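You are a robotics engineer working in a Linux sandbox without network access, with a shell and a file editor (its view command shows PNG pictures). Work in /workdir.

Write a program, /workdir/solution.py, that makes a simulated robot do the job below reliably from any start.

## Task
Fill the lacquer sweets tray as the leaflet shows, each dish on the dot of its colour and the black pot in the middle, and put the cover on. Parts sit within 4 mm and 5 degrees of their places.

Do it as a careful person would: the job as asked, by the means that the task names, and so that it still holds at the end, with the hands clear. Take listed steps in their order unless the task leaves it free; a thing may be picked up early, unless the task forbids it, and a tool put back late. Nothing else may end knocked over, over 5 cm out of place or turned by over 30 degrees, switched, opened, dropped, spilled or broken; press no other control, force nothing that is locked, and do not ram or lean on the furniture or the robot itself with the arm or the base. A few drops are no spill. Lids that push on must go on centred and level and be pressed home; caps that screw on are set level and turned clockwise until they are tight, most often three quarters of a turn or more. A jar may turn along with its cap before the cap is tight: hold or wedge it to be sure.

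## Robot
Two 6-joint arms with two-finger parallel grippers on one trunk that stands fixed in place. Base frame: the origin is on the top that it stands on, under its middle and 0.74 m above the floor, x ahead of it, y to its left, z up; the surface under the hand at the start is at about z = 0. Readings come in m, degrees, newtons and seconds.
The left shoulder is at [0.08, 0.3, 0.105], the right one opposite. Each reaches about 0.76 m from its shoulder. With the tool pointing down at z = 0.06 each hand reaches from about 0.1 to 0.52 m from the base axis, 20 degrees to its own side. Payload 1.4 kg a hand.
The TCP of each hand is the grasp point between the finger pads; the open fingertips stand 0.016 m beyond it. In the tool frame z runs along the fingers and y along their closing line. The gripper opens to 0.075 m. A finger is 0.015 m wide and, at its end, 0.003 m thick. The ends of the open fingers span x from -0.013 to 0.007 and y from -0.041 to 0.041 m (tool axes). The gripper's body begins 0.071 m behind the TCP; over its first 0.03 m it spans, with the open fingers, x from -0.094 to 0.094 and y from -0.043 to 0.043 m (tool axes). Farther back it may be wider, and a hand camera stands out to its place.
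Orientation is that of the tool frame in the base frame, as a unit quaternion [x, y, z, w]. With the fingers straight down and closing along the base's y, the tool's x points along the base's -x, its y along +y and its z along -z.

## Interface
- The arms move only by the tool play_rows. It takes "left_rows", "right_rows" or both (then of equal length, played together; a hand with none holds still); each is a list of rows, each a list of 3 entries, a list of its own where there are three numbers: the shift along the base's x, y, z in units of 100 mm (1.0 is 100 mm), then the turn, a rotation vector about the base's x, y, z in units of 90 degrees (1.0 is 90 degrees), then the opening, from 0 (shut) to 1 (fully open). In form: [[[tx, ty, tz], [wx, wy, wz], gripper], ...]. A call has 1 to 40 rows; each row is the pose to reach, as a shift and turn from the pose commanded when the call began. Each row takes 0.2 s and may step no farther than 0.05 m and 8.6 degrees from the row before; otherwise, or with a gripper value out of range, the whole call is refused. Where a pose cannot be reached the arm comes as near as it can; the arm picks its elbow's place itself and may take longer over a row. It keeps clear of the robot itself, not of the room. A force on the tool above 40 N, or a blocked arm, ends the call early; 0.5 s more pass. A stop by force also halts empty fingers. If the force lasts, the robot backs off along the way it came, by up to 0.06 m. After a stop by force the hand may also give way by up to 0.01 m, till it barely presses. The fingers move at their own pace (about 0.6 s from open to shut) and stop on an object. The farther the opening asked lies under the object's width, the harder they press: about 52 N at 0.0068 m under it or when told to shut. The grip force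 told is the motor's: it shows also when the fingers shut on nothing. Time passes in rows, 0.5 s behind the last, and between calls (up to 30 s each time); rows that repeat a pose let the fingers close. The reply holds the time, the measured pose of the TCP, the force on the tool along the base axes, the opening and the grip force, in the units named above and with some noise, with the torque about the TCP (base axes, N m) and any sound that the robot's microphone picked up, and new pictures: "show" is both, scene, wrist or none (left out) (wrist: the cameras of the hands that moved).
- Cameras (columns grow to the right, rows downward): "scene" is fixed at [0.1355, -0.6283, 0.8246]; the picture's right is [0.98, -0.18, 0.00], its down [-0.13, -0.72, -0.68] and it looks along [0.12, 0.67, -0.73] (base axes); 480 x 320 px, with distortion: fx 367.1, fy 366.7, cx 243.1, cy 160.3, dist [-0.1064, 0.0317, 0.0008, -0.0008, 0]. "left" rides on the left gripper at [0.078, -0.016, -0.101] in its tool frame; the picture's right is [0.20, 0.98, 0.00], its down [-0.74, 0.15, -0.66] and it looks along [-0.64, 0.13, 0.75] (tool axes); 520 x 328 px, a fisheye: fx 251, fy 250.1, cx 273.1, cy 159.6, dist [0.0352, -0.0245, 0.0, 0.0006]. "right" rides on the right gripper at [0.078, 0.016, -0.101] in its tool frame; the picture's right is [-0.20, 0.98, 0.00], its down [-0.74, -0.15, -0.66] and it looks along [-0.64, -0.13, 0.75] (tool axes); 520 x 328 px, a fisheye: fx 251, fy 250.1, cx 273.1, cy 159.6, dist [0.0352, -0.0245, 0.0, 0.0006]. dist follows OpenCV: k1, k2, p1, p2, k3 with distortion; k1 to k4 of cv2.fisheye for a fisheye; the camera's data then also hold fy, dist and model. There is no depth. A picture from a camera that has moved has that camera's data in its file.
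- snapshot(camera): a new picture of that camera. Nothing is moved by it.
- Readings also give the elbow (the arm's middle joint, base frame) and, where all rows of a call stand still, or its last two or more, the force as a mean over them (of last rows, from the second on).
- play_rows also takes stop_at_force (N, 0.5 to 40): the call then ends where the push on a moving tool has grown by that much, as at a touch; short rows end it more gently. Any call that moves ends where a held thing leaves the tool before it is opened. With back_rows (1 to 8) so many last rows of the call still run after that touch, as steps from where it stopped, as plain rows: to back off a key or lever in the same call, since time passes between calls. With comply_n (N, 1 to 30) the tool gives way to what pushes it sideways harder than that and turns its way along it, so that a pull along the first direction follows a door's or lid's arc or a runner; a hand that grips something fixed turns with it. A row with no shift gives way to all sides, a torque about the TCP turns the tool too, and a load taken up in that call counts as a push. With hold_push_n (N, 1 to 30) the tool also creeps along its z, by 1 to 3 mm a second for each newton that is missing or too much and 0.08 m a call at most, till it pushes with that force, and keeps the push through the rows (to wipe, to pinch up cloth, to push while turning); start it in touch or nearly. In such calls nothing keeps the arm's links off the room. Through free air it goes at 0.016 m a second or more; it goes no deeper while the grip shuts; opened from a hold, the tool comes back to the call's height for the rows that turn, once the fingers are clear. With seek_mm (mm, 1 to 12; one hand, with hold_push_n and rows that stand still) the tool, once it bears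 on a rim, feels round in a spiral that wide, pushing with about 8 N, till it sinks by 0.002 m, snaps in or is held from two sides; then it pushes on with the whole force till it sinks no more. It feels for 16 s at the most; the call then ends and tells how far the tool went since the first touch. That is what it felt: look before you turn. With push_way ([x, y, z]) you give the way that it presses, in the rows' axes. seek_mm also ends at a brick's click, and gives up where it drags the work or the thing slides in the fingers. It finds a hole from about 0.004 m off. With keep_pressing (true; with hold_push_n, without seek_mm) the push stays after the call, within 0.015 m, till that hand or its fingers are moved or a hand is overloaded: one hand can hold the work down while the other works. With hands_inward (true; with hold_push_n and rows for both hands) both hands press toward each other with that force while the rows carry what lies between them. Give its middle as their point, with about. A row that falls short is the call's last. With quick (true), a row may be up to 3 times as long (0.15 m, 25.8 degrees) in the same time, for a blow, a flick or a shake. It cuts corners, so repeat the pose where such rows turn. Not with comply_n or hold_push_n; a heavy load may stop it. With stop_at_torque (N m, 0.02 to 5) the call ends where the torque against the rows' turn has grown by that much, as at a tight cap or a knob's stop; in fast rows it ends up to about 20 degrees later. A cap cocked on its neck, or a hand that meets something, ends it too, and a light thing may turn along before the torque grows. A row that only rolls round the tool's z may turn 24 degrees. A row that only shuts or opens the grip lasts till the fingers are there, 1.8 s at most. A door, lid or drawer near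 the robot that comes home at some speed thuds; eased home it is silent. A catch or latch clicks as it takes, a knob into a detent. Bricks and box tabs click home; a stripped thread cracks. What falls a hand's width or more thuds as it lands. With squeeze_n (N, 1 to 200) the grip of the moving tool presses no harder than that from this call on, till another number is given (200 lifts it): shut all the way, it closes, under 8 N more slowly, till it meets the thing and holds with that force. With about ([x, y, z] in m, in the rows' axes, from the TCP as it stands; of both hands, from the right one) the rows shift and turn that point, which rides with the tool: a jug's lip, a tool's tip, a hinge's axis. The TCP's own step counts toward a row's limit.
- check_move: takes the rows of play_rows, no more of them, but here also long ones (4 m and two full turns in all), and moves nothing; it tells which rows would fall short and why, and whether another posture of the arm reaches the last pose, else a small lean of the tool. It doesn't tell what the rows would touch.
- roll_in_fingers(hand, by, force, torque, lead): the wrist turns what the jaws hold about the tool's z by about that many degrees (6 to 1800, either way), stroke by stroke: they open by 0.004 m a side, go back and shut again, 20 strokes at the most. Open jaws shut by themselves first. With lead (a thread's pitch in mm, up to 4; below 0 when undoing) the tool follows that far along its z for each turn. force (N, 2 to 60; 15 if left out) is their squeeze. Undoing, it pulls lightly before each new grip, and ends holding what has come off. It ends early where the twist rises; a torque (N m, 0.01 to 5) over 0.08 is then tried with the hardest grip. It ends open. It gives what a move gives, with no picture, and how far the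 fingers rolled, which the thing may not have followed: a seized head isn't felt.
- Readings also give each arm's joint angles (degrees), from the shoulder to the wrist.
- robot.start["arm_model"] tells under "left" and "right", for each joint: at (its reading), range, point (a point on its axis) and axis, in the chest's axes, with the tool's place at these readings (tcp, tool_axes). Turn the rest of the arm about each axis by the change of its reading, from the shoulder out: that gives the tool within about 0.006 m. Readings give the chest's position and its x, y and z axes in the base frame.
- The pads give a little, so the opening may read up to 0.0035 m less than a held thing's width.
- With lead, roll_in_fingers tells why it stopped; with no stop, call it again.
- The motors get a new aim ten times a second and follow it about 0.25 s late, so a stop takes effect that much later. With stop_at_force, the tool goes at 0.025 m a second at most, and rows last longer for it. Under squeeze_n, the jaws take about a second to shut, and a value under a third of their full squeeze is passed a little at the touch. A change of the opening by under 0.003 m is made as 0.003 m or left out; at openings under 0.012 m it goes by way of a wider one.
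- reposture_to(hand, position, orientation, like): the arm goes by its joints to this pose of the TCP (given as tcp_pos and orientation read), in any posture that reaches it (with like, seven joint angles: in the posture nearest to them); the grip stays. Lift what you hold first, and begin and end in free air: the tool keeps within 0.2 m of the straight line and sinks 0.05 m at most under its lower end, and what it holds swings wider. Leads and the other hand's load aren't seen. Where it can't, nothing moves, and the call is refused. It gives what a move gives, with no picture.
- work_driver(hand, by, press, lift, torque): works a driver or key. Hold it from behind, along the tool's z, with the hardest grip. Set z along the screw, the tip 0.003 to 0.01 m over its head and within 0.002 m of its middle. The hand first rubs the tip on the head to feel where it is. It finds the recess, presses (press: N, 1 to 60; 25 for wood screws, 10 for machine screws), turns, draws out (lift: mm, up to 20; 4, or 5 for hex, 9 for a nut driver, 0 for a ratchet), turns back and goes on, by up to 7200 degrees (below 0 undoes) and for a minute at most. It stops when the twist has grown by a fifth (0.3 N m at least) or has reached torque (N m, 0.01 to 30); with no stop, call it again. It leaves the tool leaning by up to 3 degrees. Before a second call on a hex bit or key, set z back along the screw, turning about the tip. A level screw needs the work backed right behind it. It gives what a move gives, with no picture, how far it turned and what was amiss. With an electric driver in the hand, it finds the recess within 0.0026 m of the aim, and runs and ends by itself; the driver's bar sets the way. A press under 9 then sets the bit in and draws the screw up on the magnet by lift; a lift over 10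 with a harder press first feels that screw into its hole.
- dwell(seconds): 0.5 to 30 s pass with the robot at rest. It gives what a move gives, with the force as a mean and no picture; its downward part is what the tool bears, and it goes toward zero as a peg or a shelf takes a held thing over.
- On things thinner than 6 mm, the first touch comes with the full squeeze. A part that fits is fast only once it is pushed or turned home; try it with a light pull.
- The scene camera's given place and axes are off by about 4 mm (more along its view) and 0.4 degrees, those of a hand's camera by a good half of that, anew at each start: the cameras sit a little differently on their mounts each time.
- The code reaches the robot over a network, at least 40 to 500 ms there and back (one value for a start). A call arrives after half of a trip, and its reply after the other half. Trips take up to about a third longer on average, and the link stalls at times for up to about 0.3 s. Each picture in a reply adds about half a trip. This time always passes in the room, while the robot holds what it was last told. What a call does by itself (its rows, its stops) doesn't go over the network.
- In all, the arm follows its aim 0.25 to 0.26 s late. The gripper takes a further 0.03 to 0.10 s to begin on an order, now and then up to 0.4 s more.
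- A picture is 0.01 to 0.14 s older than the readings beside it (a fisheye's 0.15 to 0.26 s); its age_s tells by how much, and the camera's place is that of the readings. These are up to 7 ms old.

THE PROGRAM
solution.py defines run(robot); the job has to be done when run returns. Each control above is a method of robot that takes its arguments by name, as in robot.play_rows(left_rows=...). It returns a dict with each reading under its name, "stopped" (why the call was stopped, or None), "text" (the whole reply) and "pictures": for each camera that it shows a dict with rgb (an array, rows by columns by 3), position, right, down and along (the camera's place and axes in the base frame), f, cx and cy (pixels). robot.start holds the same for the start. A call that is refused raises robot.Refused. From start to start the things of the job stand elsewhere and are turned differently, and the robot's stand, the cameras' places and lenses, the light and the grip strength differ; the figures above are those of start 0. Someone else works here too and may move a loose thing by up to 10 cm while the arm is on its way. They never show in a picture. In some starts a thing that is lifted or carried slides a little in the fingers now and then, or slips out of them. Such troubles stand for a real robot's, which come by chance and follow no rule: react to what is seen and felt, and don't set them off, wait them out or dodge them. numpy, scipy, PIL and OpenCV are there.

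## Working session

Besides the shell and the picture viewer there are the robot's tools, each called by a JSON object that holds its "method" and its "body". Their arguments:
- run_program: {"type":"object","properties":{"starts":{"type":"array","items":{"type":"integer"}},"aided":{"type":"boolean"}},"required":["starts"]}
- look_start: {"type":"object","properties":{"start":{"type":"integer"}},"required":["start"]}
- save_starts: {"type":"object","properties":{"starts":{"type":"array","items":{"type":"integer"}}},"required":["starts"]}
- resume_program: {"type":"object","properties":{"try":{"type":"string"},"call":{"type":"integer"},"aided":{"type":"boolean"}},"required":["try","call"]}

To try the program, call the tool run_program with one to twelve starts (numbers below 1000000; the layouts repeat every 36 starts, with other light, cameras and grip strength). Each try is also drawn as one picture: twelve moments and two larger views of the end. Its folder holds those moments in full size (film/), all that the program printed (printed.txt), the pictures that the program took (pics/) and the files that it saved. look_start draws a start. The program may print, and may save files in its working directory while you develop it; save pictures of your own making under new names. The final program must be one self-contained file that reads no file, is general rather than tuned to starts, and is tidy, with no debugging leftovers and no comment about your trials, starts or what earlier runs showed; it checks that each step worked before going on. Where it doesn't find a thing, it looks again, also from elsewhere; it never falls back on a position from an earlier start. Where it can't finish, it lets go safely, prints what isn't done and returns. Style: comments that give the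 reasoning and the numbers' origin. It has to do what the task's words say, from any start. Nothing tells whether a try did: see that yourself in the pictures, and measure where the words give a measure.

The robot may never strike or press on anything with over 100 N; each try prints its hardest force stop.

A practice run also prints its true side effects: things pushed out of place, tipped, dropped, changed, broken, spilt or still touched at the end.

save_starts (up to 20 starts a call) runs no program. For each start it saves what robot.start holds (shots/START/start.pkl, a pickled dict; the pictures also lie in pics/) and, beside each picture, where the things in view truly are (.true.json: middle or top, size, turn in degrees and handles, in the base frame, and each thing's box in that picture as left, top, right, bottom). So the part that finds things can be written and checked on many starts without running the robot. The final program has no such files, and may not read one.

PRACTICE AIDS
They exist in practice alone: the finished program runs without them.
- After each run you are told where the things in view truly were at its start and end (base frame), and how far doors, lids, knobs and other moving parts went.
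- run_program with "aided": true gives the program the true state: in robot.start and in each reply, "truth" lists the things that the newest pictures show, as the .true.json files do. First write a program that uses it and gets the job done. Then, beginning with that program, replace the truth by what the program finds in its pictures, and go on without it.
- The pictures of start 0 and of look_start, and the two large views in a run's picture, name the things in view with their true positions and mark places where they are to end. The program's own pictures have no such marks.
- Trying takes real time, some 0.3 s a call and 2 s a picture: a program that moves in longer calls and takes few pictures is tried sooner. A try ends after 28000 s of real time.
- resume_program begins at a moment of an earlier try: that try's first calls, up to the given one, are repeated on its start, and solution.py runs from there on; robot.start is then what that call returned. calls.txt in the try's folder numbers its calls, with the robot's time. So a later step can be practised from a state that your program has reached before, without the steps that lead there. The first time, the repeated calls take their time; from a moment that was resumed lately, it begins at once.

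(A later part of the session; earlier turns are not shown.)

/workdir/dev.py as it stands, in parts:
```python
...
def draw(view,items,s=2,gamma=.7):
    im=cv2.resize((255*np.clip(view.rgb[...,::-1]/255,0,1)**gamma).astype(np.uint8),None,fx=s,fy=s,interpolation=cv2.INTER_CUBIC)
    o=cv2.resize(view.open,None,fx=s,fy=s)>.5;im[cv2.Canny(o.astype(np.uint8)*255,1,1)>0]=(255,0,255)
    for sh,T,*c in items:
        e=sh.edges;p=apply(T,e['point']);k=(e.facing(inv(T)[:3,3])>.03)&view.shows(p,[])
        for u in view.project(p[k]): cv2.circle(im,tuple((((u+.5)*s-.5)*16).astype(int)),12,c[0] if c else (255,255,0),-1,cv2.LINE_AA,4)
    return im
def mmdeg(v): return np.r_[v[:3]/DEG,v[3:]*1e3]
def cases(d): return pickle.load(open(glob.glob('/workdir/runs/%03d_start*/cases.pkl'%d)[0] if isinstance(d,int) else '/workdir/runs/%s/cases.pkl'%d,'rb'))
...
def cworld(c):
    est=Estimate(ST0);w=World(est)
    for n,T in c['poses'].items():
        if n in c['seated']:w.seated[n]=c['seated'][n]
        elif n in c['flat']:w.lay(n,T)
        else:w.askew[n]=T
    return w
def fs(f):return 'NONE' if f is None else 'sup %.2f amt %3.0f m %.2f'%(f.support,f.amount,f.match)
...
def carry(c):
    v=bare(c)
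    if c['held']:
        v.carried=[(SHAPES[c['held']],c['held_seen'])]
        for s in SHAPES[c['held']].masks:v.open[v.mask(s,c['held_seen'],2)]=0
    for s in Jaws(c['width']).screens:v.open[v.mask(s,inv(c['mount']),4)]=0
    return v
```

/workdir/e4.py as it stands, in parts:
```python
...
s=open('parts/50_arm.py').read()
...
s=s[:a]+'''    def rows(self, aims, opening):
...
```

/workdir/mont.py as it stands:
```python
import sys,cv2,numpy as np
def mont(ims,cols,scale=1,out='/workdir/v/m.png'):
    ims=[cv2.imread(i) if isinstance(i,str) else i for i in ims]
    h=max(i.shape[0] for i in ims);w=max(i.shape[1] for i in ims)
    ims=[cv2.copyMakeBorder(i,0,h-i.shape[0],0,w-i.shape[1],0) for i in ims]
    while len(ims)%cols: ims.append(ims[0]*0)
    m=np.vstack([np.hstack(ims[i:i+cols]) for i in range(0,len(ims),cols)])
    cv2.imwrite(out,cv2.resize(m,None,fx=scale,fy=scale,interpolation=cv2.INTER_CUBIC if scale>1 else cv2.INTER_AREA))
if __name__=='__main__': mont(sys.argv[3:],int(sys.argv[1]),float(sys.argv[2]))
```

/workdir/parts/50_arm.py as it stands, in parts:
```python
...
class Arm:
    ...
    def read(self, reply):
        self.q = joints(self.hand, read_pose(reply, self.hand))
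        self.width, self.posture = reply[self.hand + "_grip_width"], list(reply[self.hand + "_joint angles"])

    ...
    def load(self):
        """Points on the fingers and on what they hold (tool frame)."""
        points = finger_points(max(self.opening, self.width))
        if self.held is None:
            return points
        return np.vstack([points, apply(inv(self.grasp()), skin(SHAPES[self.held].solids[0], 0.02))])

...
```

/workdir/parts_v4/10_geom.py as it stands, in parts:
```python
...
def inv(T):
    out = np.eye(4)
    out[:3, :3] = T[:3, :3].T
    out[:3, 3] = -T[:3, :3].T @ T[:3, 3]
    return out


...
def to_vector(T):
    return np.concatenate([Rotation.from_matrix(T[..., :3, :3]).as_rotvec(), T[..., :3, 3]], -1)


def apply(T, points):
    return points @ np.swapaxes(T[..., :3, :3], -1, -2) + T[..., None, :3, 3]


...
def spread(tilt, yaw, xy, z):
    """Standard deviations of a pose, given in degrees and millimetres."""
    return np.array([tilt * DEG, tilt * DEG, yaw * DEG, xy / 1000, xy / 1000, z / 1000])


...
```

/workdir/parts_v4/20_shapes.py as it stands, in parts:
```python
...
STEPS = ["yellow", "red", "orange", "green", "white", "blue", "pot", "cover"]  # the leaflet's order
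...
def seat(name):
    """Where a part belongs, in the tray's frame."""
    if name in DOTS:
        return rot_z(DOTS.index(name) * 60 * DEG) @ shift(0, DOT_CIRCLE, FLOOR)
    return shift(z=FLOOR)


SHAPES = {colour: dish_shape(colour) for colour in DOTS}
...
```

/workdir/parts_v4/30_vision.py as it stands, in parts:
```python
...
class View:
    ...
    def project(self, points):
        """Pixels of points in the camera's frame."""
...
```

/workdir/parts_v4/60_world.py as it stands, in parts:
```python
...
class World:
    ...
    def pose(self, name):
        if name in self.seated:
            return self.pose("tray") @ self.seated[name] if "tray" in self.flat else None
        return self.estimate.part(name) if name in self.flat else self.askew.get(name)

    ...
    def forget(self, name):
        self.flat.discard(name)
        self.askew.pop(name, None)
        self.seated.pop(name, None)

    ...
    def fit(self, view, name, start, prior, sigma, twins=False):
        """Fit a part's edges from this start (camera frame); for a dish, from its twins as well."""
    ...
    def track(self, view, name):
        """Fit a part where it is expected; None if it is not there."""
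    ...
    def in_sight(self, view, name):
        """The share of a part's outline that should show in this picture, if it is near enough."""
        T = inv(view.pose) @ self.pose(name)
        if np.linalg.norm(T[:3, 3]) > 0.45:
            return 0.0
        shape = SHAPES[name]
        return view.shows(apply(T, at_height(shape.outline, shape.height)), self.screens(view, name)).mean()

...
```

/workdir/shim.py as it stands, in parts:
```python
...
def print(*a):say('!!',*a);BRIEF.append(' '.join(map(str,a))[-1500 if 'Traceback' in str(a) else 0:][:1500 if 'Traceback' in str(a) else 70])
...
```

```bash
cd /workdir && grep -v 'glance\|settled' runs/021_start16/diag.txt | sed -n '/pick pot/,/Traceback/p' | cut -c1-165 | sed 's/  */ /g' | awk '!/find pot True NONE/' | head -50; grep -v 'glance\|settled\|track' runs/021_start0/diag.txt | sed -n '/pick blue/,/insert blue/p' | cut -c1-165 | sed 's/  */ /g'
```

```text
257 453 == pick pot left tilt 30 lean 0 open 70 dev [ 0.0] at [164.1 310.3 0.0] ptilt 0 q [ 10.3 2.9 131.2 75.9 2.2 -3.8]
259 456 track pot sup 0.85 amt 70 match 0.77 [ 0.5 -0.6 0.0][ -0.4 1.5 1.8]
261 459 track pot sup 1.00 amt 60 match 0.96 [ -0.1 -0.1 -0.8][ -0.1 0.1 2.6]
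263 462 play left {'stop_at_force': 15} stopped: None width 69.7 F [ -1.4 -1.3 1.7] [ 0.3 -0.2 -0.1][ 1.1 -0.2 -1.3]
265 466 play left {'squeeze_n': 30} stopped: None width 49.5 F [ -2.4 -0.9 2.8] 
266 466 in hand FRESH sup 0.76 amt 48 [ 0.1 -0.7 0.4][ -0.1 0.6 -1.4]
267 468 == insert pot
269 474 track tray sup 0.80 amt 198 match 0.53 [ 0.0 -0.8 0.3][ 3.8 1.8 1.2]
269 474 held vs seat [ -1.0 0.3 0.2][ -4.0 -2.3 68.2] TRUE [ -4.2 -1.5 67.5] yaw 1 tilt 1
270 477 play left {'stop_at_force': 15} stopped: None width 49.5 F [ 2.4 -3.9 0.4] [ 0.3 -0.8 0.0][ -0.5 -1.0 0.6]
271 477 track tray sup 0.78 amt 190 match 0.50 [ -0.2 0.1 0.5][ 0.7 1.1 0.3]
271 477 held vs seat [ -0.8 -0.3 -0.1][ -1.5 -1.2 44.7] TRUE [ -2.0 0.2 44.5] yaw 0 tilt 1
272 480 play left {'stop_at_force': 15} stopped: None width 49.5 F [ -2.8 2.8 -0.8] [ 0.2 -0.8 0.2][ -0.4 -0.8 -1.2]
275 482 track tray sup 0.67 amt 156 match 0.57 [ 0.8 -0.2 0.2][ 0.7 0.6 -1.9]
275 482 held vs seat [ -0.1 -0.2 0.0][ -0.7 0.9 22.0] TRUE [ -0.7 2.1 20.5] yaw 1 tilt 2
276 484 play left {'stop_at_force': 15} stopped: None width 49.5 F [ 0.2 0.9 1.0] [ -0.1 -0.2 -0.0][ 0.4 0.9 0.3]
280 489 play left {'stop_at_force': 15} stopped: None width 49.5 F [ -2.2 -0.1 1.6] [ 0.2 0.2 0.1][ 0.7 -0.9 -3.4]
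281 489 track tray sup 0.77 amt 154 match 0.55 [ 2.4 -0.0 0.3][ 0.0 2.2 -2.0]
281 489 held vs seat [ -0.2 0.0 -0.3][ -1.1 -1.8 1.6] TRUE [ 0.0 0.0 0.5] yaw 1 tilt 2
284 493 track tray sup 0.74 amt 189 match 0.52 [ -0.2 -0.2 -0.5][ -0.1 -0.9 1.3]
284 493 track pot sup 0.57 amt 42 match 0.38 [ 5.4 -0.4 -1.3][ 1.3 5.7 10.6]
284 493 in seat pot sup 0.57 amt 42 match 0.38 [ 5.8 -0.7 -1.3][ 1.7 5.9 11.2]
284 493 ** inspect pot NOT SEATED TRUE [ 0.1 1.0 0.5] yaw 1 tilt 0
285 493 == pick pot left tilt 10 lean 0 open 70 dev [ 0.0] at [388.0 -1.7 18.7] ptilt 6 q [-45.0 43.0 55.9 73.0 -9.1 -19.4]
287 500 track pot NONE 
287 500 !! pot: the pot is no longer there
327 559 survey red[443.0 -0.4] yellow[408.1 46.1] green[350.3 39.1] orange[327.5 -14.4] blue[362.4 -61.0] white[420.2 -54.0] pot MISSING cover[444.5 -291.6] tra
358 613 survey red[443.0 -0.4] yellow[408.1 46.1] green[350.3 39.1] orange[327.5 -14.4] blue[362.4 -61.0] white[420.2 -54.0] pot MISSING cover[444.5 -291.6] tra
358 613 !! Traceback (most recent call last):
180 333 == pick blue right tilt 10 lean 0 open 75 CORNER dev [ 0.0] at [ 65.0 -156.0 0.0] ptilt 0 q [ 75.3 -3.5 130.9 62.0 -3.6 20.8]
186 346 play right {'stop_at_force': 15} stopped: None width 74.9 F [ 0.1 -0.3 1.6] [ -0.0 0.1 0.2][ 0.7 1.1 -0.7]
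187 350 play right {'squeeze_n': 30} stopped: None width 40.1 F [ 1.2 4.8 1.6] 
187 350 !! blue: the fingers did not close on the part
189 352 == pick blue right tilt 20 lean 0 open 75 CORNER dev [ 0.0] at [ 65.2 -156.0 0.0] ptilt 0 q [ 73.2 6.1 125.6 67.3 -6.3 17.7]
195 365 play right {'stop_at_force': 15} stopped: None width 74.9 F [ -0.6 -0.7 1.4] [ -0.0 0.1 -0.3][ 1.1 -0.8 -1.5]
197 369 play right {'squeeze_n': 30} stopped: None width 48.7 F [ 2.8 3.8 3.1] 
198 369 in hand FRESH sup 0.82 amt 123 [ 1.1 -1.1 -1.6][ 6.0 -0.1 -0.4]
199 371 !! blue: it slipped out of the fingers
203 378 find blue True sup 0.82 amt 105 match 0.88 [ 10.1 -13.3 25.7][ 60.4 -153.3 7.7]
204 378 == pick blue right tilt 30 lean 0 open 75 CORNER dev [ 0.0] at [ 54.3 -159.7 0.0] ptilt 0 q [ 75.7 14.3 122.3 72.3 -8.7 15.3]
211 393 play right {'stop_at_force': 15} stopped: None width 74.9 F [ -0.1 0.2 1.9] [ -0.2 -0.0 0.3][ -0.2 -0.3 0.2]
212 395 play right {'squeeze_n': 30} stopped: None width 61.2 F [ 1.3 3.5 2.6] 
213 395 in hand FRESH sup 0.77 amt 116 [ 2.9 -1.7 -7.0][ 4.7 1.5 -2.6]
214 398 == set down blue
216 401 in hand sup 0.22 amt 34 [ 0.1 -0.5 -0.2][ -0.5 0.0 6.6]
217 405 play right {'stop_at_force': 15} stopped: None width 58.3 F [ -0.1 -1.2 1.6] [ -0.1 0.1 -0.1][ 1.3 -0.4 -0.7]
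218 407 play right {'stop_at_force': 15} stopped: None width 58.3 F [ -0.8 0.7 6.1] [ -1.1 3.2 -1.2][ 13.7 3.6 -4.8]
222 411 == pick blue right tilt 0 lean 0 open 75 dev [ 0.0] at [192.9 -132.7 0.0] ptilt 0 q [ 56.8 -1.4 127.0 54.4 -0.0 -29.3]
228 422 play right {'stop_at_force': 15} stopped: None width 74.9 F [ 0.4 0.9 1.5] [ 0.0 0.0 0.3][ 1.0 -0.7 -1.1]
230 427 play right {'squeeze_n': 30} stopped: None width 55.4 F [ -1.6 -3.9 -0.8] 
231 427 in hand FRESH sup 0.53 amt 86 [ 0.2 -0.8 0.2][ -1.8 0.8 0.7]
232 429 == insert blue
```

```bash
cd /workdir && python3 cases.py runs/021_start16:310 && cat > t59.py <<'E'
exec(open('dev.py').read())
C=cases('021_start16');ims=[]
for i,c in C.items():
    if i>=284 and len(ims)<6:
        v=carry(c);w=cworld(c);w.forget('pot')
        if 'tray' not in c['poses']:continue
        T=inv(v.pose)@w.pose('tray')@seat('pot');f=w.fit(v,'pot',T,T,spread(.7,3,3,.8));print(i,fs(f),mmdeg(to_vector(inv(T)@f.pose)),fs(w.track(v,'tray')))
        u=v.project(apply(T,np.array([[0,0,.04]])))[0].astype(int);im=draw(v,[(SHAPES['pot'],f.pose)],3,.6);im=np.pad(im,((200,200),(200,200),(0,0)))
        ims.append(im[np.clip(u[1],0,327)*3:,np.clip(u[0],0,519)*3:][:400,:400])
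cv2.imwrite('v/m.png',np.vstack([np.hstack(ims[:3]),np.hstack(ims[3:6])]))
E
python3 t59.py
```

```text
runs/021_start16 99 309 310
284 sup 0.43 amt  27 m 0.39 [-0.08  0.08  2.73  0.43 -0.06  0.73] sup 0.72 amt 194 m 0.52
287 sup 0.58 amt  37 m 0.36 [ 0.15 -0.14  0.93  1.52  3.15  0.64] sup 0.77 amt 185 m 0.66
289 sup 0.49 amt  34 m 0.36 [-0.08 -0.00  0.56  0.13  2.38  0.22] sup 0.74 amt 238 m 0.69
291 sup 0.59 amt  41 m 0.33 [-0.73  0.34 -0.05  1.72  1.74 -0.04] sup 0.63 amt 204 m 0.51
293 sup 0.50 amt  16 m 0.20 [-0.24  0.16 -0.45  0.23  0.98 -0.01] sup 0.70 amt 224 m 0.66
295 sup 0.66 amt  16 m 0.08 [-0.12 -0.11  1.81 -0.39  0.26 -0.00] sup 0.71 amt 220 m 0.70
```

View /workdir/v/m.png

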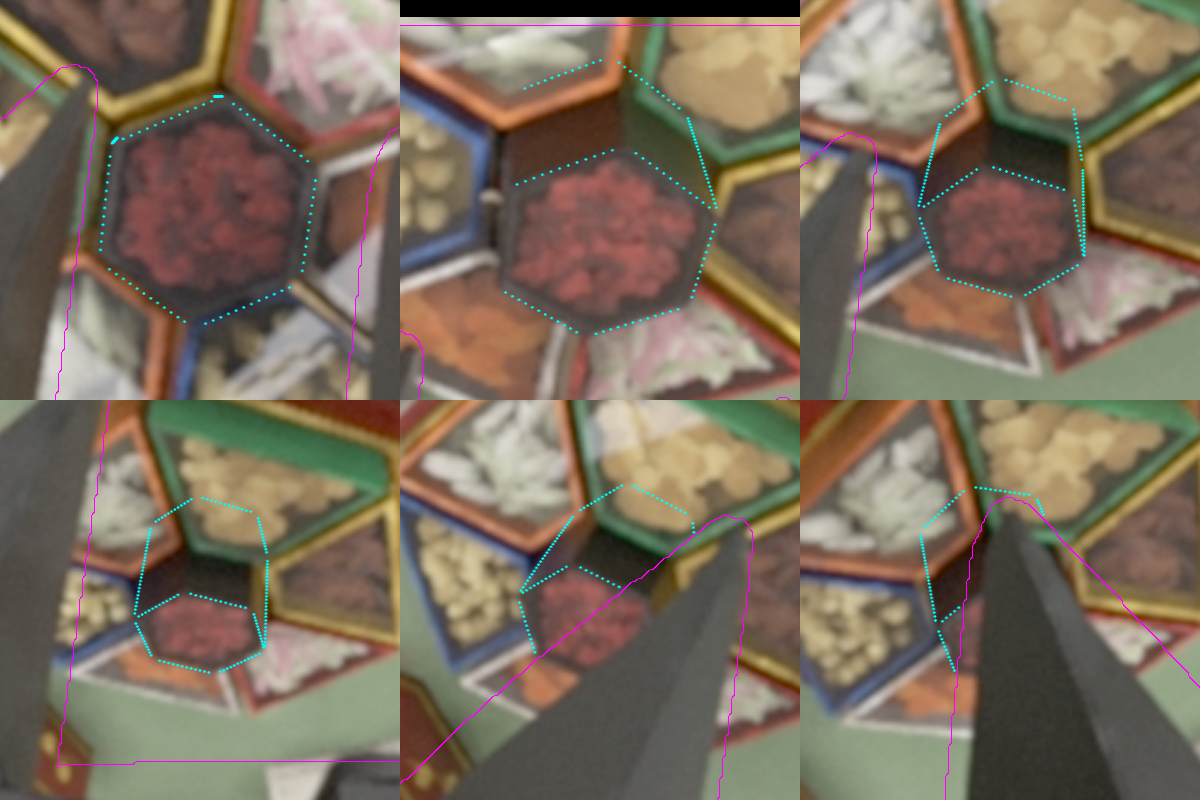

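```bash
cd /workdir && cat > t60.py <<'E'
exec(open('dev.py').read())
R=[]
for d in sys.argv[1:]:
  for i,c in cases(d).items():
    if 'tray' not in c['flat'] or c['held'] or 'cover' in c['seated']:continue
    v=carry(c);w0=cworld(c)
    if np.linalg.norm((inv(v.pose)@w0.pose('tray'))[:3,3])>.36:continue
    ft=w0.track(v,'tray')
    if ft is None:continue
    v.pose=w0.pose('tray')@inv(ft.pose)
    for n in STEPS[:-1]:
        w=cworld(c);pos=n in c['seated'];w.forget(n)
        if not pos and n!=STEPS[len(c['seated'])]:continue
        w.askew[n]=w.pose('tray')@seat(n);s=w.in_sight(v,n)
        if s<.5:continue
        T=inv(v.pose)@w.pose(n);f=w.fit(v,n,T,T,spread(.7,3,3,.8));o=mmdeg(to_vector(inv(T)@f.pose))
        R.append((n,pos,f.support,f.match,f.amount,np.hypot(*o[3:5]),s,d,i))
pickle.dump(R,open('/tmp/seat_%s.pkl'%sys.argv[1],'wb'))
E
export OMP_NUM_THREADS=1; python3 t60.py 019_start0 019_start4 019_start6 019_start7 & python3 t60.py 019_start9 019_start10 019_start14 019_start16; wait; python3 - <<'E'
import pickle,glob,numpy as np
np.set_printoptions(precision=2,suppress=True,linewidth=170)
R=sum((pickle.load(open(f,'rb')) for f in glob.glob('/tmp/seat_*.pkl')),[])
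for n in ['yellow','red','orange','green','white','blue','pot']:
    for pos in (1,0):
        A=np.array([r[2:6] for r in R if r[0]==n and r[1]==pos]);p=[0,10,50] if pos else [50,90,100]
        if len(A):print(n,pos,len(A),'sup',np.percentile(A[:,0],p),'match',np.percentile(A[:,1],p),'prod',np.percentile(A[:,0]*A[:,1],p),'off',np.percentile(A[:,3],[50,90]))
E
```

```text
yellow 1 66 sup [0.57 0.74 0.9 ] match [0.07 0.26 0.36] prod [0.06 0.2  0.31] off [0.65 1.38]
yellow 0 8 sup [0.13 0.16 0.16] match [0.13 0.18 0.2 ] prod [0.01 0.03 0.03] off [5.04 9.14]
red 1 58 sup [0.48 0.62 0.8 ] match [0.13 0.19 0.35] prod [0.12 0.14 0.26] off [0.69 1.35]
red 0 9 sup [0.14 0.35 0.37] match [0.15 0.22 0.23] prod [0.03 0.04 0.06] off [3.36 8.17]
orange 1 50 sup [0.48 0.65 0.92] match [0.14 0.25 0.34] prod [0.1  0.21 0.29] off [0.48 1.32]
orange 0 9 sup [0.2  0.25 0.29] match [0.23 0.33 0.33] prod [0.04 0.08 0.08] off [4.56 7.33]
green 1 41 sup [0.29 0.44 0.66] match [0.02 0.15 0.34] prod [0.01 0.09 0.22] off [0.79 2.18]
green 0 7 sup [0.03 0.13 0.26] match [0.12 0.18 0.19] prod [0.   0.02 0.03] off [4.75 8.07]
white 1 26 sup [0.55 0.67 0.89] match [0.21 0.25 0.38] prod [0.13 0.16 0.35] off [0.91 1.36]
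white 0 10 sup [0.03 0.05 0.12] match [0.23 0.24 0.26] prod [0.01 0.01 0.01] off [2.86 4.86]
blue 1 14 sup [0.6  0.75 0.92] match [0.24 0.34 0.45] prod [0.15 0.26 0.41] off [0.76 1.3 ]
blue 0 11 sup [0.08 0.25 0.31] match [0.07 0.18 0.19] prod [0.01 0.01 0.01] off [4.86 6.29]
pot 1 7 sup [0.53 0.53 0.57] match [0.21 0.24 0.33] prod [0.11 0.13 0.2 ] off [0.63 1.21]
pot 0 8 sup [0.36 0.49 0.63] match [0.11 0.2  0.26] prod [0.04 0.08 0.11] off [2.33 5.78]
```

```bash
cd /workdir && wc -l parts/*.py && cat build.sh && cat sub.py && cat parts/60_world.py
```

```text
  121 parts/10_geom.py
   65 parts/15_kin.py
  220 parts/20_shapes.py
  350 parts/30_vision.py
  103 parts/40_estimate.py
  218 parts/50_arm.py
  249 parts/60_world.py
  251 parts/70_plan.py
  313 parts/80_job.py
 1890 total
#!/bin/sh
# build.sh dev | final | topple | drop [parts]
cd /workdir; cat parts/*.py > solution.py
[ "$1" = final ] || cat shim.py >> solution.py
if [ "$1" = topple ] || [ "$1" = drop ]; then echo "MODE='$1';WHO=${2:-STEPS[:-1]}" >> solution.py; cat drop.py >> solution.py; fi
[ "$1" = corner ] && cat corner.py >> solution.py
python3 -c "import ast;ast.parse(open('solution.py').read())" && wc -l solution.py
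def sub(f,a,b,n=1):
    f=f if '/' in f or '.' in f else __import__('glob').glob('/workdir/parts/%s*'%f)[0]
    s=open(f).read();assert s.count(a)>=1,(f,a);assert n==0 or s.count(a)==n,(f,a,s.count(a));open(f,'w').write(s.replace(a,b))
def between(f,a,b,new):
    import glob
    f=f if '.' in f else glob.glob('/workdir/parts/%s*'%f)[0];s=open(f).read();i=s.index(a);j=s.index(b,i) if b else len(s);open(f,'w').write(s[:i]+new+s[j:])
# ---------------------------------------------------------------- keeping track of the parts


def best_fit(fits):
    return max((fit for fit in fits if fit.merit() > 0.25), key=Fit.merit, default=None)


class World:
    """Where every part is, as the pictures tell it."""

    def __init__(self, estimate):
        self.estimate = estimate
        self.flat = set()    # parts that lie flat on the table, with their places in the estimate
        self.askew = {}      # poses of the parts that do not
        self.seated = {}     # poses, in the tray's frame, of the parts that are in their places
        self.last_seen = {}  # where the parts were that have gone missing
        self.fallen = set()  # parts that may have come to lie on or against something
        self.rng = np.random.default_rng(0)

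    def pose(self, name):
        if name in self.seated:
            return self.pose("tray") @ self.seated[name] if "tray" in self.flat else None
        return self.estimate.part(name) if name in self.flat else self.askew.get(name)

    def whereabouts(self, name):
        """Where a part is, or else where it was last."""
        return self.last_seen.get(name) if self.pose(name) is None else self.pose(name)

    def known(self):
        return [name for name in SHAPES if self.pose(name) is not None]

    def forget(self, name):
        self.flat.discard(name)
        self.askew.pop(name, None)
        self.seated.pop(name, None)

    def lose(self, name, T):
        self.forget(name)
        self.last_seen[name] = T

    def lay(self, name, T):
        self.forget(name)
        self.flat.add(name)
        self.estimate.put(name, T)

    def model(self, name):
        """The shape to search for and the group to fit. Seated parts move with the tray and hide
        most of it, so they join its group."""
        if name != "tray":
            return SHAPES[name], [(SHAPES[name], np.eye(4), 1.0)]
        shape = tray_shape([part for part in self.seated if part in DOTS])
        return shape, [(shape, np.eye(4), 1.0)] + [(SHAPES[part], T, 0.3) for part, T in self.seated.items()]

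    def screens(self, view, name):
        """The other things, which may stand in front of a part."""
        skip = {name, *self.seated} if name == "tray" else {name}
        return view.carried + [(SHAPES[other], inv(view.pose) @ self.pose(other))
                               for other in self.known() if other not in skip]

    def fit(self, view, name, start, prior, sigma, twins=False):
        """Fit a part's edges from this start (camera frame); for a dish, from its twins as well."""
        shape, group = self.model(name)
        fits = []
        for twin in shape.twins if twins and name in DOTS else [np.eye(4)]:
            fits.append(fit_edges(view, group, start @ twin, prior @ twin, sigma, self.screens(view, name)))
            fits[-1].match = match(view, shape, fits[-1].pose[None])[0]
        return max(fits, key=Fit.merit)

    def peer(self, view):
        """Look at the filled tray through the cover's window; tell whether it is where it should be.
        Glare spoils the colours and many of the edges, so only poses near the expected one are tried."""
        T = inv(view.pose) @ self.pose("tray")
        starts = [T] + [T @ shift(*offset) for offset in hexagon(0.006)]
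        fit = max((self.fit(view, "tray", start, start, spread(1, 2, 5, 3)) for start in starts),
                  key=lambda fit: fit.support)
        found = fit.support > 0.22 and fit.amount > 15 and self.estimate.observe("tray", view.hand, view.q, fit)
        view.pose = self.estimate.camera(view.hand, view.q)
        return found

    def track(self, view, name):
        """Fit a part where it is expected; None if it is not there."""
        T = inv(view.pose) @ self.pose(name)
        sigma = spread(2, 6, 15, 6) if name in self.flat else spread(8, 8, 15, 10)
        fit = self.fit(view, name, T, T, sigma)
        if fit.support < 0.7:
            start = search(view, self.model(name)[0], [T], spread(0.7, 5, 8, 2), self.rng)[0]
            prior = T @ rot_z(yaw_of(inv(T) @ start))
            fit = max(fit, self.fit(view, name, start, prior, sigma, twins=True), key=Fit.merit)
        return fit if fit.support > 0.45 and fit.match > 0.15 and fit.amount > 15 else None

    def in_seat(self, view, name, place):
        """Fit a part that should lie in this place of the tray. Most of it is hidden there, so
        a pose off the floor is believed only if it explains clearly more."""
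        T = inv(view.pose) @ self.pose("tray") @ place
        flat = self.fit(view, name, T, T, spread(0.7, 3, 3, 0.8))
        free = self.track(view, name)
        if free and free.support > 1.15 * flat.support + 0.02 and (inv(T) @ free.pose)[2, 3] > -0.003:
            return free
        return flat if flat.support > 0.4 and flat.match > 0.07 else None

    def check_seat(self, view, name):
        """Count a part as seated only if the picture shows it so. On the floor between the ribs it
        is within 2 mm of its place; perched on a rib or the rim, it is higher or tilts by over 4 degrees."""
        place = seat(name) @ nearest_turn(name, self.pose("tray") @ seat(name), self.pose(name))
        fit = self.in_seat(view, name, place)
        if fit is None:
            self.lose(name, self.pose(name))
            return
        self.forget(name)
        off = to_vector(inv(self.pose("tray") @ place) @ view.pose @ fit.pose)
        if np.hypot(*off[3:5]) < 0.0035 and off[5] < 0.004 and np.abs(off[:3]).max() < 4 * DEG:
            self.seated[name] = place
        else:
            self.askew[name] = view.pose @ fit.pose

    def taken(self, name, T, margin=0.01):
        """Whether another thing stands here; the sweets in one dish can look like another dish."""
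        middle = T[:3, 3] * [1, 1, 0] + 0.003 * UP
        return any(SHAPES[other].solids[0].distance(apply(inv(self.pose(other)), middle[None]))[0] < margin
                   for other in self.known() if other not in (name, "leaflet", *self.seated))

    def candidates(self, view, name, fallen):
        """Blobs that may be a part. One that has fallen is near where it fell, even if moved since."""
        ignore = np.zeros(view.open.shape, bool)
        if name not in ("tray", "cover"):
            for other in ["cover", "leaflet"] + ([] if fallen else ["tray"]):
                if self.pose(other) is not None:
                    ignore |= view.mask(SHAPES[other].solids[0], inv(view.pose) @ self.pose(other), 0)
        if fallen:
            ignore |= np.linalg.norm(view.ground(0.02) - self.whereabouts(name)[:2, 3], axis=-1) > 0.28
        return blobs(view, name, ignore)

    def seeds(self, view, points, radius, height):
        """Level poses over a blob. It may be a whole part or only its rim, so try its middle as well."""
        seeds = np.zeros((500, 6))
        seeds[:, 2] = self.rng.uniform(-np.pi, np.pi, len(seeds))
        seeds[:, 3:5] = points[self.rng.integers(len(points), size=len(seeds))]
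        seeds[::2, 3:5] = points.mean(0) + self.rng.normal(size=(len(seeds) // 2, 2)) * 0.3 * radius
        seeds[:, 5] = np.maximum(self.rng.uniform(-height / 2, height, len(seeds)), 0)
        return inv(view.pose) @ to_pose(seeds)

    def standing(self, view, name):
        """Fits of a part that stands on the table, anywhere in the picture."""
        shape = self.model(name)[0]
        for points in self.candidates(view, name, False):
            seeds = self.seeds(view, points, shape.radius, 0)
            T, score = search(view, shape, seeds, spread(0.7, 12, 200 * shape.radius, 3), self.rng)
            if score > 0.25 and not self.taken(name, view.pose @ T):
                prior = inv(view.pose) @ levelled(view.pose @ T)
                yield self.fit(view, name, T, prior, spread(2, 10, 30, 10), twins=True)

    def leaning(self, view, name):
        """Fits of a part that has fallen onto the tray or against something."""
        shape = SHAPES[name]
        for points in self.candidates(view, name, True):
            T, score = search(view, shape, self.seeds(view, points, shape.radius, 0.045), spread(10, 12, 10, 8), self.rng)
            if score > 0.25:
                yield self.fit(view, name, T, T, spread(15, 10, 20, 20), twins=True)

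    def toppled(self, view, name):
        """Fits of a part that lies on a wall: on the table, or else anyhow on something."""
        shape, walls = SHAPES[name], RIGHTING[name][:4 if name in DOTS else 1]
        for points, grip in itertools.product(self.candidates(view, name, True), walls):
            aloft = self.taken(name, shift(*points.mean(0)), 0.03)
            seeds = self.seeds(view, points, shape.radius, 0.045 * aloft)
            scatter = spread(10, 12, 10, 8) if aloft else spread(0.7, 12, 10, 3)
            T, score = search(view, shape, seeds, scatter, self.rng, inv(grip.frame))
            if score > 0.35:
                prior = T if aloft else inv(view.pose) @ levelled(view.pose @ T @ grip.frame) @ inv(grip.frame)
                yield self.fit(view, name, T, prior, spread(10, 10, 15, 15) if aloft else spread(3, 3, 8, 8))

    def find(self, view, name):
        """The best fit of a part anywhere in the picture, or None. That it has toppled is believed
        only if this explains clearly more."""
        if name not in self.fallen:
            return best_fit(self.standing(view, name))
        best = best_fit([*self.standing(view, name), *self.leaning(view, name)])
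        if name == "cover":
            return best
        lying = best_fit(self.toppled(view, name)) if best is None or best.merit() < 0.6 else None
        if lying is not None and (best is None or best.merit() < 0.85 * lying.merit()):
            best = lying
        return best if best is not None and lid_outward(view, name, best) else None

    def record(self, view, name, fit):
        """Enter a fit: as another look at a part, as its new place, or as a pose off the table."""
        T = view.pose @ fit.pose
        if name in self.fallen and self.taken(name, T):
            self.forget(name)
            self.askew[name] = T
        elif not (name in self.flat and self.estimate.observe(name, view.hand, view.q, fit)):
            self.lay(name, T)
            if not self.estimate.observe(name, view.hand, view.q, fit) and name != "tray":
                self.flat.discard(name)
                self.askew[name] = T
        view.pose = self.estimate.camera(view.hand, view.q)

    def in_sight(self, view, name):
        """The share of a part's outline that should show in this picture, if it is near enough."""
        T = inv(view.pose) @ self.pose(name)
        if np.linalg.norm(T[:3, 3]) > 0.45:
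            return 0.0
        shape = SHAPES[name]
        return view.shows(apply(T, at_height(shape.outline, shape.height)), self.screens(view, name)).mean()

    def update(self, view, name):
        """Find a part in this picture, where it was or elsewhere; tell whether it was found."""
        fit = self.track(view, name) if self.pose(name) is not None else None
        fit = fit or self.find(view, name)
        if fit is not None:
            self.record(view, name, fit)
        return fit is not None

    def glance(self, view, skip):
        """Check on whatever else is in plain sight, since someone may have moved it."""
        for name in sorted(self.flat - set(skip)):
            if self.in_sight(view, name) > 0.7:
                self.update(view, name)

    def take_stock(self, views, names):
        """Find parts in a set of pictures. The best find says where a part is; the other finds
        that agree with it calibrate the arms."""
        finds = [(name, view, self.find(view, name)) for name in names for view in views]
        finds = sorted((find for find in finds if find[2]), key=lambda find: -find[2].merit())
        for name, view, fit in finds:
            T = view.pose @ fit.pose
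            if self.pose(name) is None and name in self.fallen:
                self.askew[name] = T
            elif self.pose(name) is None and not self.taken(name, T):
                self.lay(name, T)
            if name in self.flat and view.hand is not None:
                distance, angle = gap(T @ nearest_turn(name, T, self.pose(name)), self.pose(name))
                if distance < 0.06 and angle < 15 * DEG:
                    self.estimate.arrive(view.hand, view.q)
                    self.estimate.observe(name, view.hand, view.q, fit)
                    for other in views:
                        if other.hand is not None:
                            other.pose = self.estimate.camera(other.hand, other.q)

    def find_leaflet(self, views):
        """It only has to be kept clear of, so a coarse grid over the far side of the table will do."""
        grid = np.array([(0, 0, yaw * DEG, x, y, 0) for yaw in range(-114, -65, 6)
                         for x in np.arange(0.52, 0.74, 0.01) for y in np.arange(-0.4, 0.4, 0.02)])
        poses = to_pose(grid)
        scores = sum(match(view, SHAPES["leaflet"], inv(view.pose) @ poses) ** 2 for view in views)
        if scores.max() > 0.15:
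            self.askew["leaflet"] = poses[scores.argmax()]
```

```bash
cd /workdir && cat parts/80_job.py
```

```text
# ---------------------------------------------------------------- the job

# Bearing (degrees, toward the arm's own side) and distance of the places from which each hand
# looks over the table. The last is also where it waits, with its elbow out of the other arm's way.
LOOKOUTS = [(0, 0.33), (-40, 0.32), (-70, 0.16), (-25, 0.16), (20, 0.16), (65, 0.16), (40, 0.31)]
LOOKOUT_HEIGHT = 0.15
SQUEEZE = 30   # N; firm on rigid lacquer, and well under the gripper's most
TOUCH = 15     # N; above the joints' friction, which also shows as force
ATTEMPTS = 14  # per part; a relay, a slip or a part that was moved each take one


class Missing(Exception):
    """A thing is not to be seen from anywhere."""


class Job:
    def __init__(self, robot):
        self.robot = robot
        self.estimate = Estimate(robot.start)
        self.arms = [Arm(robot, hand, self.estimate) for hand in HANDS]
        self.world = World(self.estimate)
        self.planner = Planner(self.world, self.arms)
        self.troubles = (Setback, robot.Refused)
        self.working = list(self.arms)  # the arms that are not parked
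        self.tried = []                 # the grips tried on the present part where it now lies

    # ------------------------------------------------------------ getting about

    def follow(self, arm, goal):
        arm.trim, way = np.zeros(6), self.planner.way(arm, goal)
        stopped = "no clear way" if way is None else arm.play(way)
        if stopped:
            raise Setback(stopped)
        arm.anchor()

    def park(self, arm):
        if arm in self.working:
            bearing, distance = LOOKOUTS[-1]
            self.follow(arm, from_polar(arm.hand, SIDE[arm.hand] * bearing * DEG, distance, LOOKOUT_HEIGHT))
            self.working.remove(arm)

    def make_room(self, arm):
        """Only one arm at a time is over the table."""
        for other in self.arms:
            if other is not arm:
                self.park(other)

    def travel(self, arm, goal):
        self.make_room(arm)
        self.working = [arm]
        self.follow(arm, goal)

    def approach(self, arm, goal, tolerance):
        stopped = arm.move(goal, pace=0.015)
        if stopped:
            raise Setback(stopped)
        arm.settle(goal, tolerance)

    def press_on(self, arm, goal):
        """Go slowly till something is in the way; tell whether it was. The joints' friction can
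        trip the force stop too as they change direction, but only once."""
        return all(arm.move(goal, pace=0.005, stop_at_force=TOUCH) for _ in range(2))

    def lower(self, arm, goal, tolerance):
        """Approach a pose where something may be in the way; the soft arm then stays behind."""
        if self.press_on(arm, goal) or arm.tool()[2, 3] > goal[2, 3] + 0.007:
            raise Setback("something was in the way")
        arm.settle(goal, tolerance)

    # ------------------------------------------------------------ looking

    def look_round(self, arm, places):
        """Pictures from above the table, from those of these bearings and distances that can be reached."""
        for bearing, distance in places:
            goal = from_polar(arm.hand, bearing, distance, LOOKOUT_HEIGHT)
            if self.planner.body_room(goal, None) > 0.01:
                arm.opening = FULL_OPENING
                try:
                    self.travel(arm, goal)
                except self.troubles as trouble:
                    print(f"looking round: {trouble}")
                    continue
                yield arm.look()

    def survey(self, turn):
        """Look over the whole table for what is missing, with the bearings turned by so many degrees."""
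        views = []
        for arm in self.arms:
            if arm.held is None:
                views += self.look_round(arm, [(SIDE[arm.hand] * (a + turn) * DEG, r) for a, r in LOOKOUTS])
        views.append(View(self.robot.snapshot(camera="scene")["pictures"]["scene"]).classify())
        present = {*self.world.known(), *self.world.seated, *(arm.held for arm in self.arms)}
        self.world.take_stock(views, [name for name in ("tray", "cover") if name not in present])
        if "leaflet" not in present:
            self.world.find_leaflet(views)
        self.world.take_stock(views, [name for name in STEPS[:-1] if name not in present])

    def locate(self, name):
        """Look for a missing part with an empty hand: round where it was last, then everywhere."""
        world = self.world
        if world.pose(name) is not None:
            return
        if name in world.last_seen:
            near = world.last_seen[name]
            arm = min((arm for arm in self.arms if arm.held is None),
                      key=lambda arm: to_polar(arm.hand, near)[1] + 0.1 * (arm not in self.working))
            bearing, distance = to_polar(arm.hand, near)[:2]
            # The camera sees best what lies 5 to 10 cm beyond the fingers.
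            places = [(bearing + aside / max(distance, 0.2), np.clip(distance - short, 0.14, 0.42))
                      for short, aside in ((0.07, 0), (0.17, 0), (0.10, 0.10), (0.10, -0.10), (-0.03, 0))]
            for view in self.look_round(arm, places):
                world.glance(view, [])
                if world.update(view, name):
                    if name in world.fallen and gap(world.pose("tray") @ seat(name), world.pose(name))[0] < 0.01:
                        world.check_seat(view, name)  # it may have dropped right into its place
                    if world.pose(name) is not None:
                        return
        for turn in (0, 17, -12):
            self.survey(turn)
            if world.pose(name) is not None:
                return
        raise Missing(f"the {name} is nowhere to be seen")

    def confirm(self, arm, name, planned):
        """Look at a part that a plan relies on; give its pose, turned to match the planned one."""
        view = arm.look()
        if not self.world.update(view, name):
            self.world.lose(name, planned)
            raise Setback(f"the {name} is no longer there")
        self.world.glance(view, [name])
        T = self.world.pose(name)
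        T = T @ nearest_turn(name, T, planned)
        distance, angle = gap(T, planned)
        if distance > 0.025 or angle > 12 * DEG:
            self.tried = []
            raise Setback(f"the {name} has moved")
        return T

    # ------------------------------------------------------------ handling

    def choose(self, name):
        """The best pick that the robot's own check of reach and collisions lets pass."""
        for arm, grip, opening, pick, grasp in itertools.islice(self.planner.options(name, self.tried), 60):
            way = self.planner.way(arm, self.world.pose(name) @ pick)
            if way is not None:
                self.make_room(arm)
                if not arm.would_fall_short(way, opening):
                    return arm, grip, opening, pick, grasp
        self.world.lose(name, self.world.pose(name))  # a closer look may tell otherwise
        raise Setback("no grip reaches both the part and its place")

    def pick(self, name):
        T = self.world.pose(name)
        arm, grip, arm.opening, pick, grasp = self.choose(name)
        self.tried.append((arm.hand, grasp))

        def above(height):
            return grip.clear_of(arm, T, T @ pick, height)

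        self.travel(arm, arm.raised(above(0.035), EMPTY_FLOOR))
        for height, tolerance in ((0.012, 0.003), (0.006, 0.002)):
            T = self.confirm(arm, name, T)
            if arm.slack(T @ pick) < 0:
                raise Setback("the grip is out of reach")
            self.approach(arm, above(height), tolerance)
        self.lower(arm, T @ pick, 0.0015)
        if gap(arm.tool(), T @ pick)[0] > 0.005:
            raise Setback("the fingers did not get to the grip")
        arm.set_opening(0, squeeze_n=SQUEEZE)
        if abs(arm.width - grip.width) > (0.012 if grip in CORNER_GRIPS else 0.005):
            raise Setback("the fingers did not close on the part")
        arm.held, arm.grip = name, grip
        arm.held_seen, arm.held_pattern = inv(grasp @ self.estimate.mount(arm.hand)), None
        self.world.lose(name, T)
        arm.look()
        self.approach(arm, shift(z=0.03) @ arm.tool(), 0.01)
        return arm

    def let_go(self, arm, place):
        """Open just enough, since neighbours are near, and draw the fingers back along the walls."""
        arm.set_opening(max(arm.grip.release, arm.width + 0.008))
        self.world.askew[arm.held], arm.held = arm.tool() @ inv(arm.grasp()), None
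        self.approach(arm, arm.grip.clear_of(arm, place, arm.tool(), 0.035), 0.01)

    def set_down(self, arm):
        """Put the part on a free place on the table, to be taken anew."""
        name, spot = arm.held, self.planner.spot_for(arm)
        place = spot @ arm.grip.stance
        self.travel(arm, shift(z=0.05) @ place @ arm.grasp())
        self.world.glance(arm.look(), [])
        if self.planner.clearance(apply(spot, SHAPES[name].solids[0].corners), name) < 0.005:
            raise Setback("something has been put where the part was to go")
        self.lower(arm, shift(z=0.012) @ place @ arm.grasp(), 0.002)
        self.press_on(arm, shift(z=-0.003) @ place @ arm.grasp())
        self.let_go(arm, place)
        self.world.lay(name, spot)
        if not self.world.update(arm.look(), name):
            self.world.lose(name, spot)

    def insert(self, arm, turn, first_try):
        """Lower the part into its place in steps. The part and the tray show in the same picture,
        so the arm's own errors drop out of the comparison."""
        name, tray, aside = arm.held, self.world.pose("tray"), np.zeros(3)
        place = seat(name) @ rot_z(2 * np.pi * turn / SHAPES[name].turns)

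        def above(height):
            return shift(*aside + height * UP) @ tray @ place @ arm.grasp()

        def measure(strictly=False):
            nonlocal tray
            if name != "cover":
                self.confirm(arm, "tray", tray)
            elif not self.world.peer(arm.look()) and strictly:
                self.world.lose("tray", tray)  # the other hand will tell whether it is gone or under glare
                raise Setback("the tray does not show through the cover")
            tray = self.world.pose("tray")

        self.travel(arm, above(0.07))
        # First over the neighbours' tops, then just over the rim, then down.
        for height, tolerance in ((0.045, 0.0015), (0.021, 0.001), (0.018, 0.0007)):
            measure(strictly=first_try and height > SHAFT)
            if not np.isfinite(self.planner.seat_costs(arm, name, arm.grasp()[None], leeway=3)[0, turn]):
                raise Setback("the place cannot be reached with this grip")
            self.lower(arm, above(height), tolerance)
        for attempt in range(3):
            self.press_on(arm, above(-0.002))
            self.estimate.loosen("tray")
            measure()
            off = (arm.tool() @ inv(arm.grasp()) - tray @ place)[:3, 3]
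            if off[2] < 0.004:  # the ribs are 9 mm high
                break
            if attempt == 2:
                raise Setback("it did not go down into its place")
            aside = -0.0015 * unit(off * [1, 1, 0])  # it rests on something on the side to which it is off
            self.lower(arm, above(off[2] + 0.004), 0.0007)
        self.let_go(arm, tray @ seat(name))
        self.estimate.loosen("tray")
        self.world.fallen.add(name)
        view = arm.look()
        if name == "cover":
            self.world.peer(view)
        else:
            self.world.update(view, "tray")
        self.world.check_seat(view, name)

    def regroup(self):
        """After a setback: find out whether the fingers still hold their part, and loosen empty ones."""
        for arm in self.working:
            if arm.held is not None:
                arm.read(self.robot.dwell(seconds=1))  # the jaws take a moment to close on nothing
            if arm.has_dropped():
                self.world.lose(arm.held, arm.tool() @ inv(arm.grasp()))
                self.world.fallen.add(arm.held)
                arm.held = None
            if arm.held is None and arm.opening == 0:
                arm.set_opening(arm.width + 0.012)

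    def holder(self):
        return next((arm for arm in self.arms if arm.held is not None), None)

    def bring(self, name):
        """Get one part into its place, planning anew after each setback; tell whether it is there."""
        self.tried, insertions = [], 0
        for _ in range(ATTEMPTS):
            try:
                self.locate("tray")
                if self.holder() is None:
                    self.locate(name)
                    if name in self.world.seated:
                        break
                    self.pick(name)
                    insertions = 0
                arm = self.holder()
                costs = self.planner.seat_costs(arm, name, arm.grasp()[None], leeway=2)[0]
                if arm.grip is GRIPS[name] and np.isfinite(costs).any() and insertions < 3:
                    insertions += 1
                    self.insert(arm, costs.argmin(), insertions == 1)
                else:
                    self.set_down(arm)
            except self.troubles as trouble:
                print(f"{name}: {trouble}")
                self.regroup()
            if name in self.world.seated:
                break
        return name in self.world.seated

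    def withdraw(self):
        """Put down what is still in a hand, and take both hands away."""
        for _ in range(4):
            try:
                if self.holder() is not None:
                    self.set_down(self.holder())
                for arm in self.arms:
                    self.park(arm)
                return
            except self.troubles as trouble:
                print(f"withdrawing: {trouble}")
                self.regroup()

    def do(self):
        try:
            for name in STEPS:
                if not self.bring(name):
                    break
        except Missing as missing:
            print(missing)
        self.withdraw()
        undone = [name for name in STEPS if name not in self.world.seated]
        print("Not in place: " + ", ".join(undone) if undone else "The tray is filled and covered.")


def run(robot):
    Job(robot).do()
```

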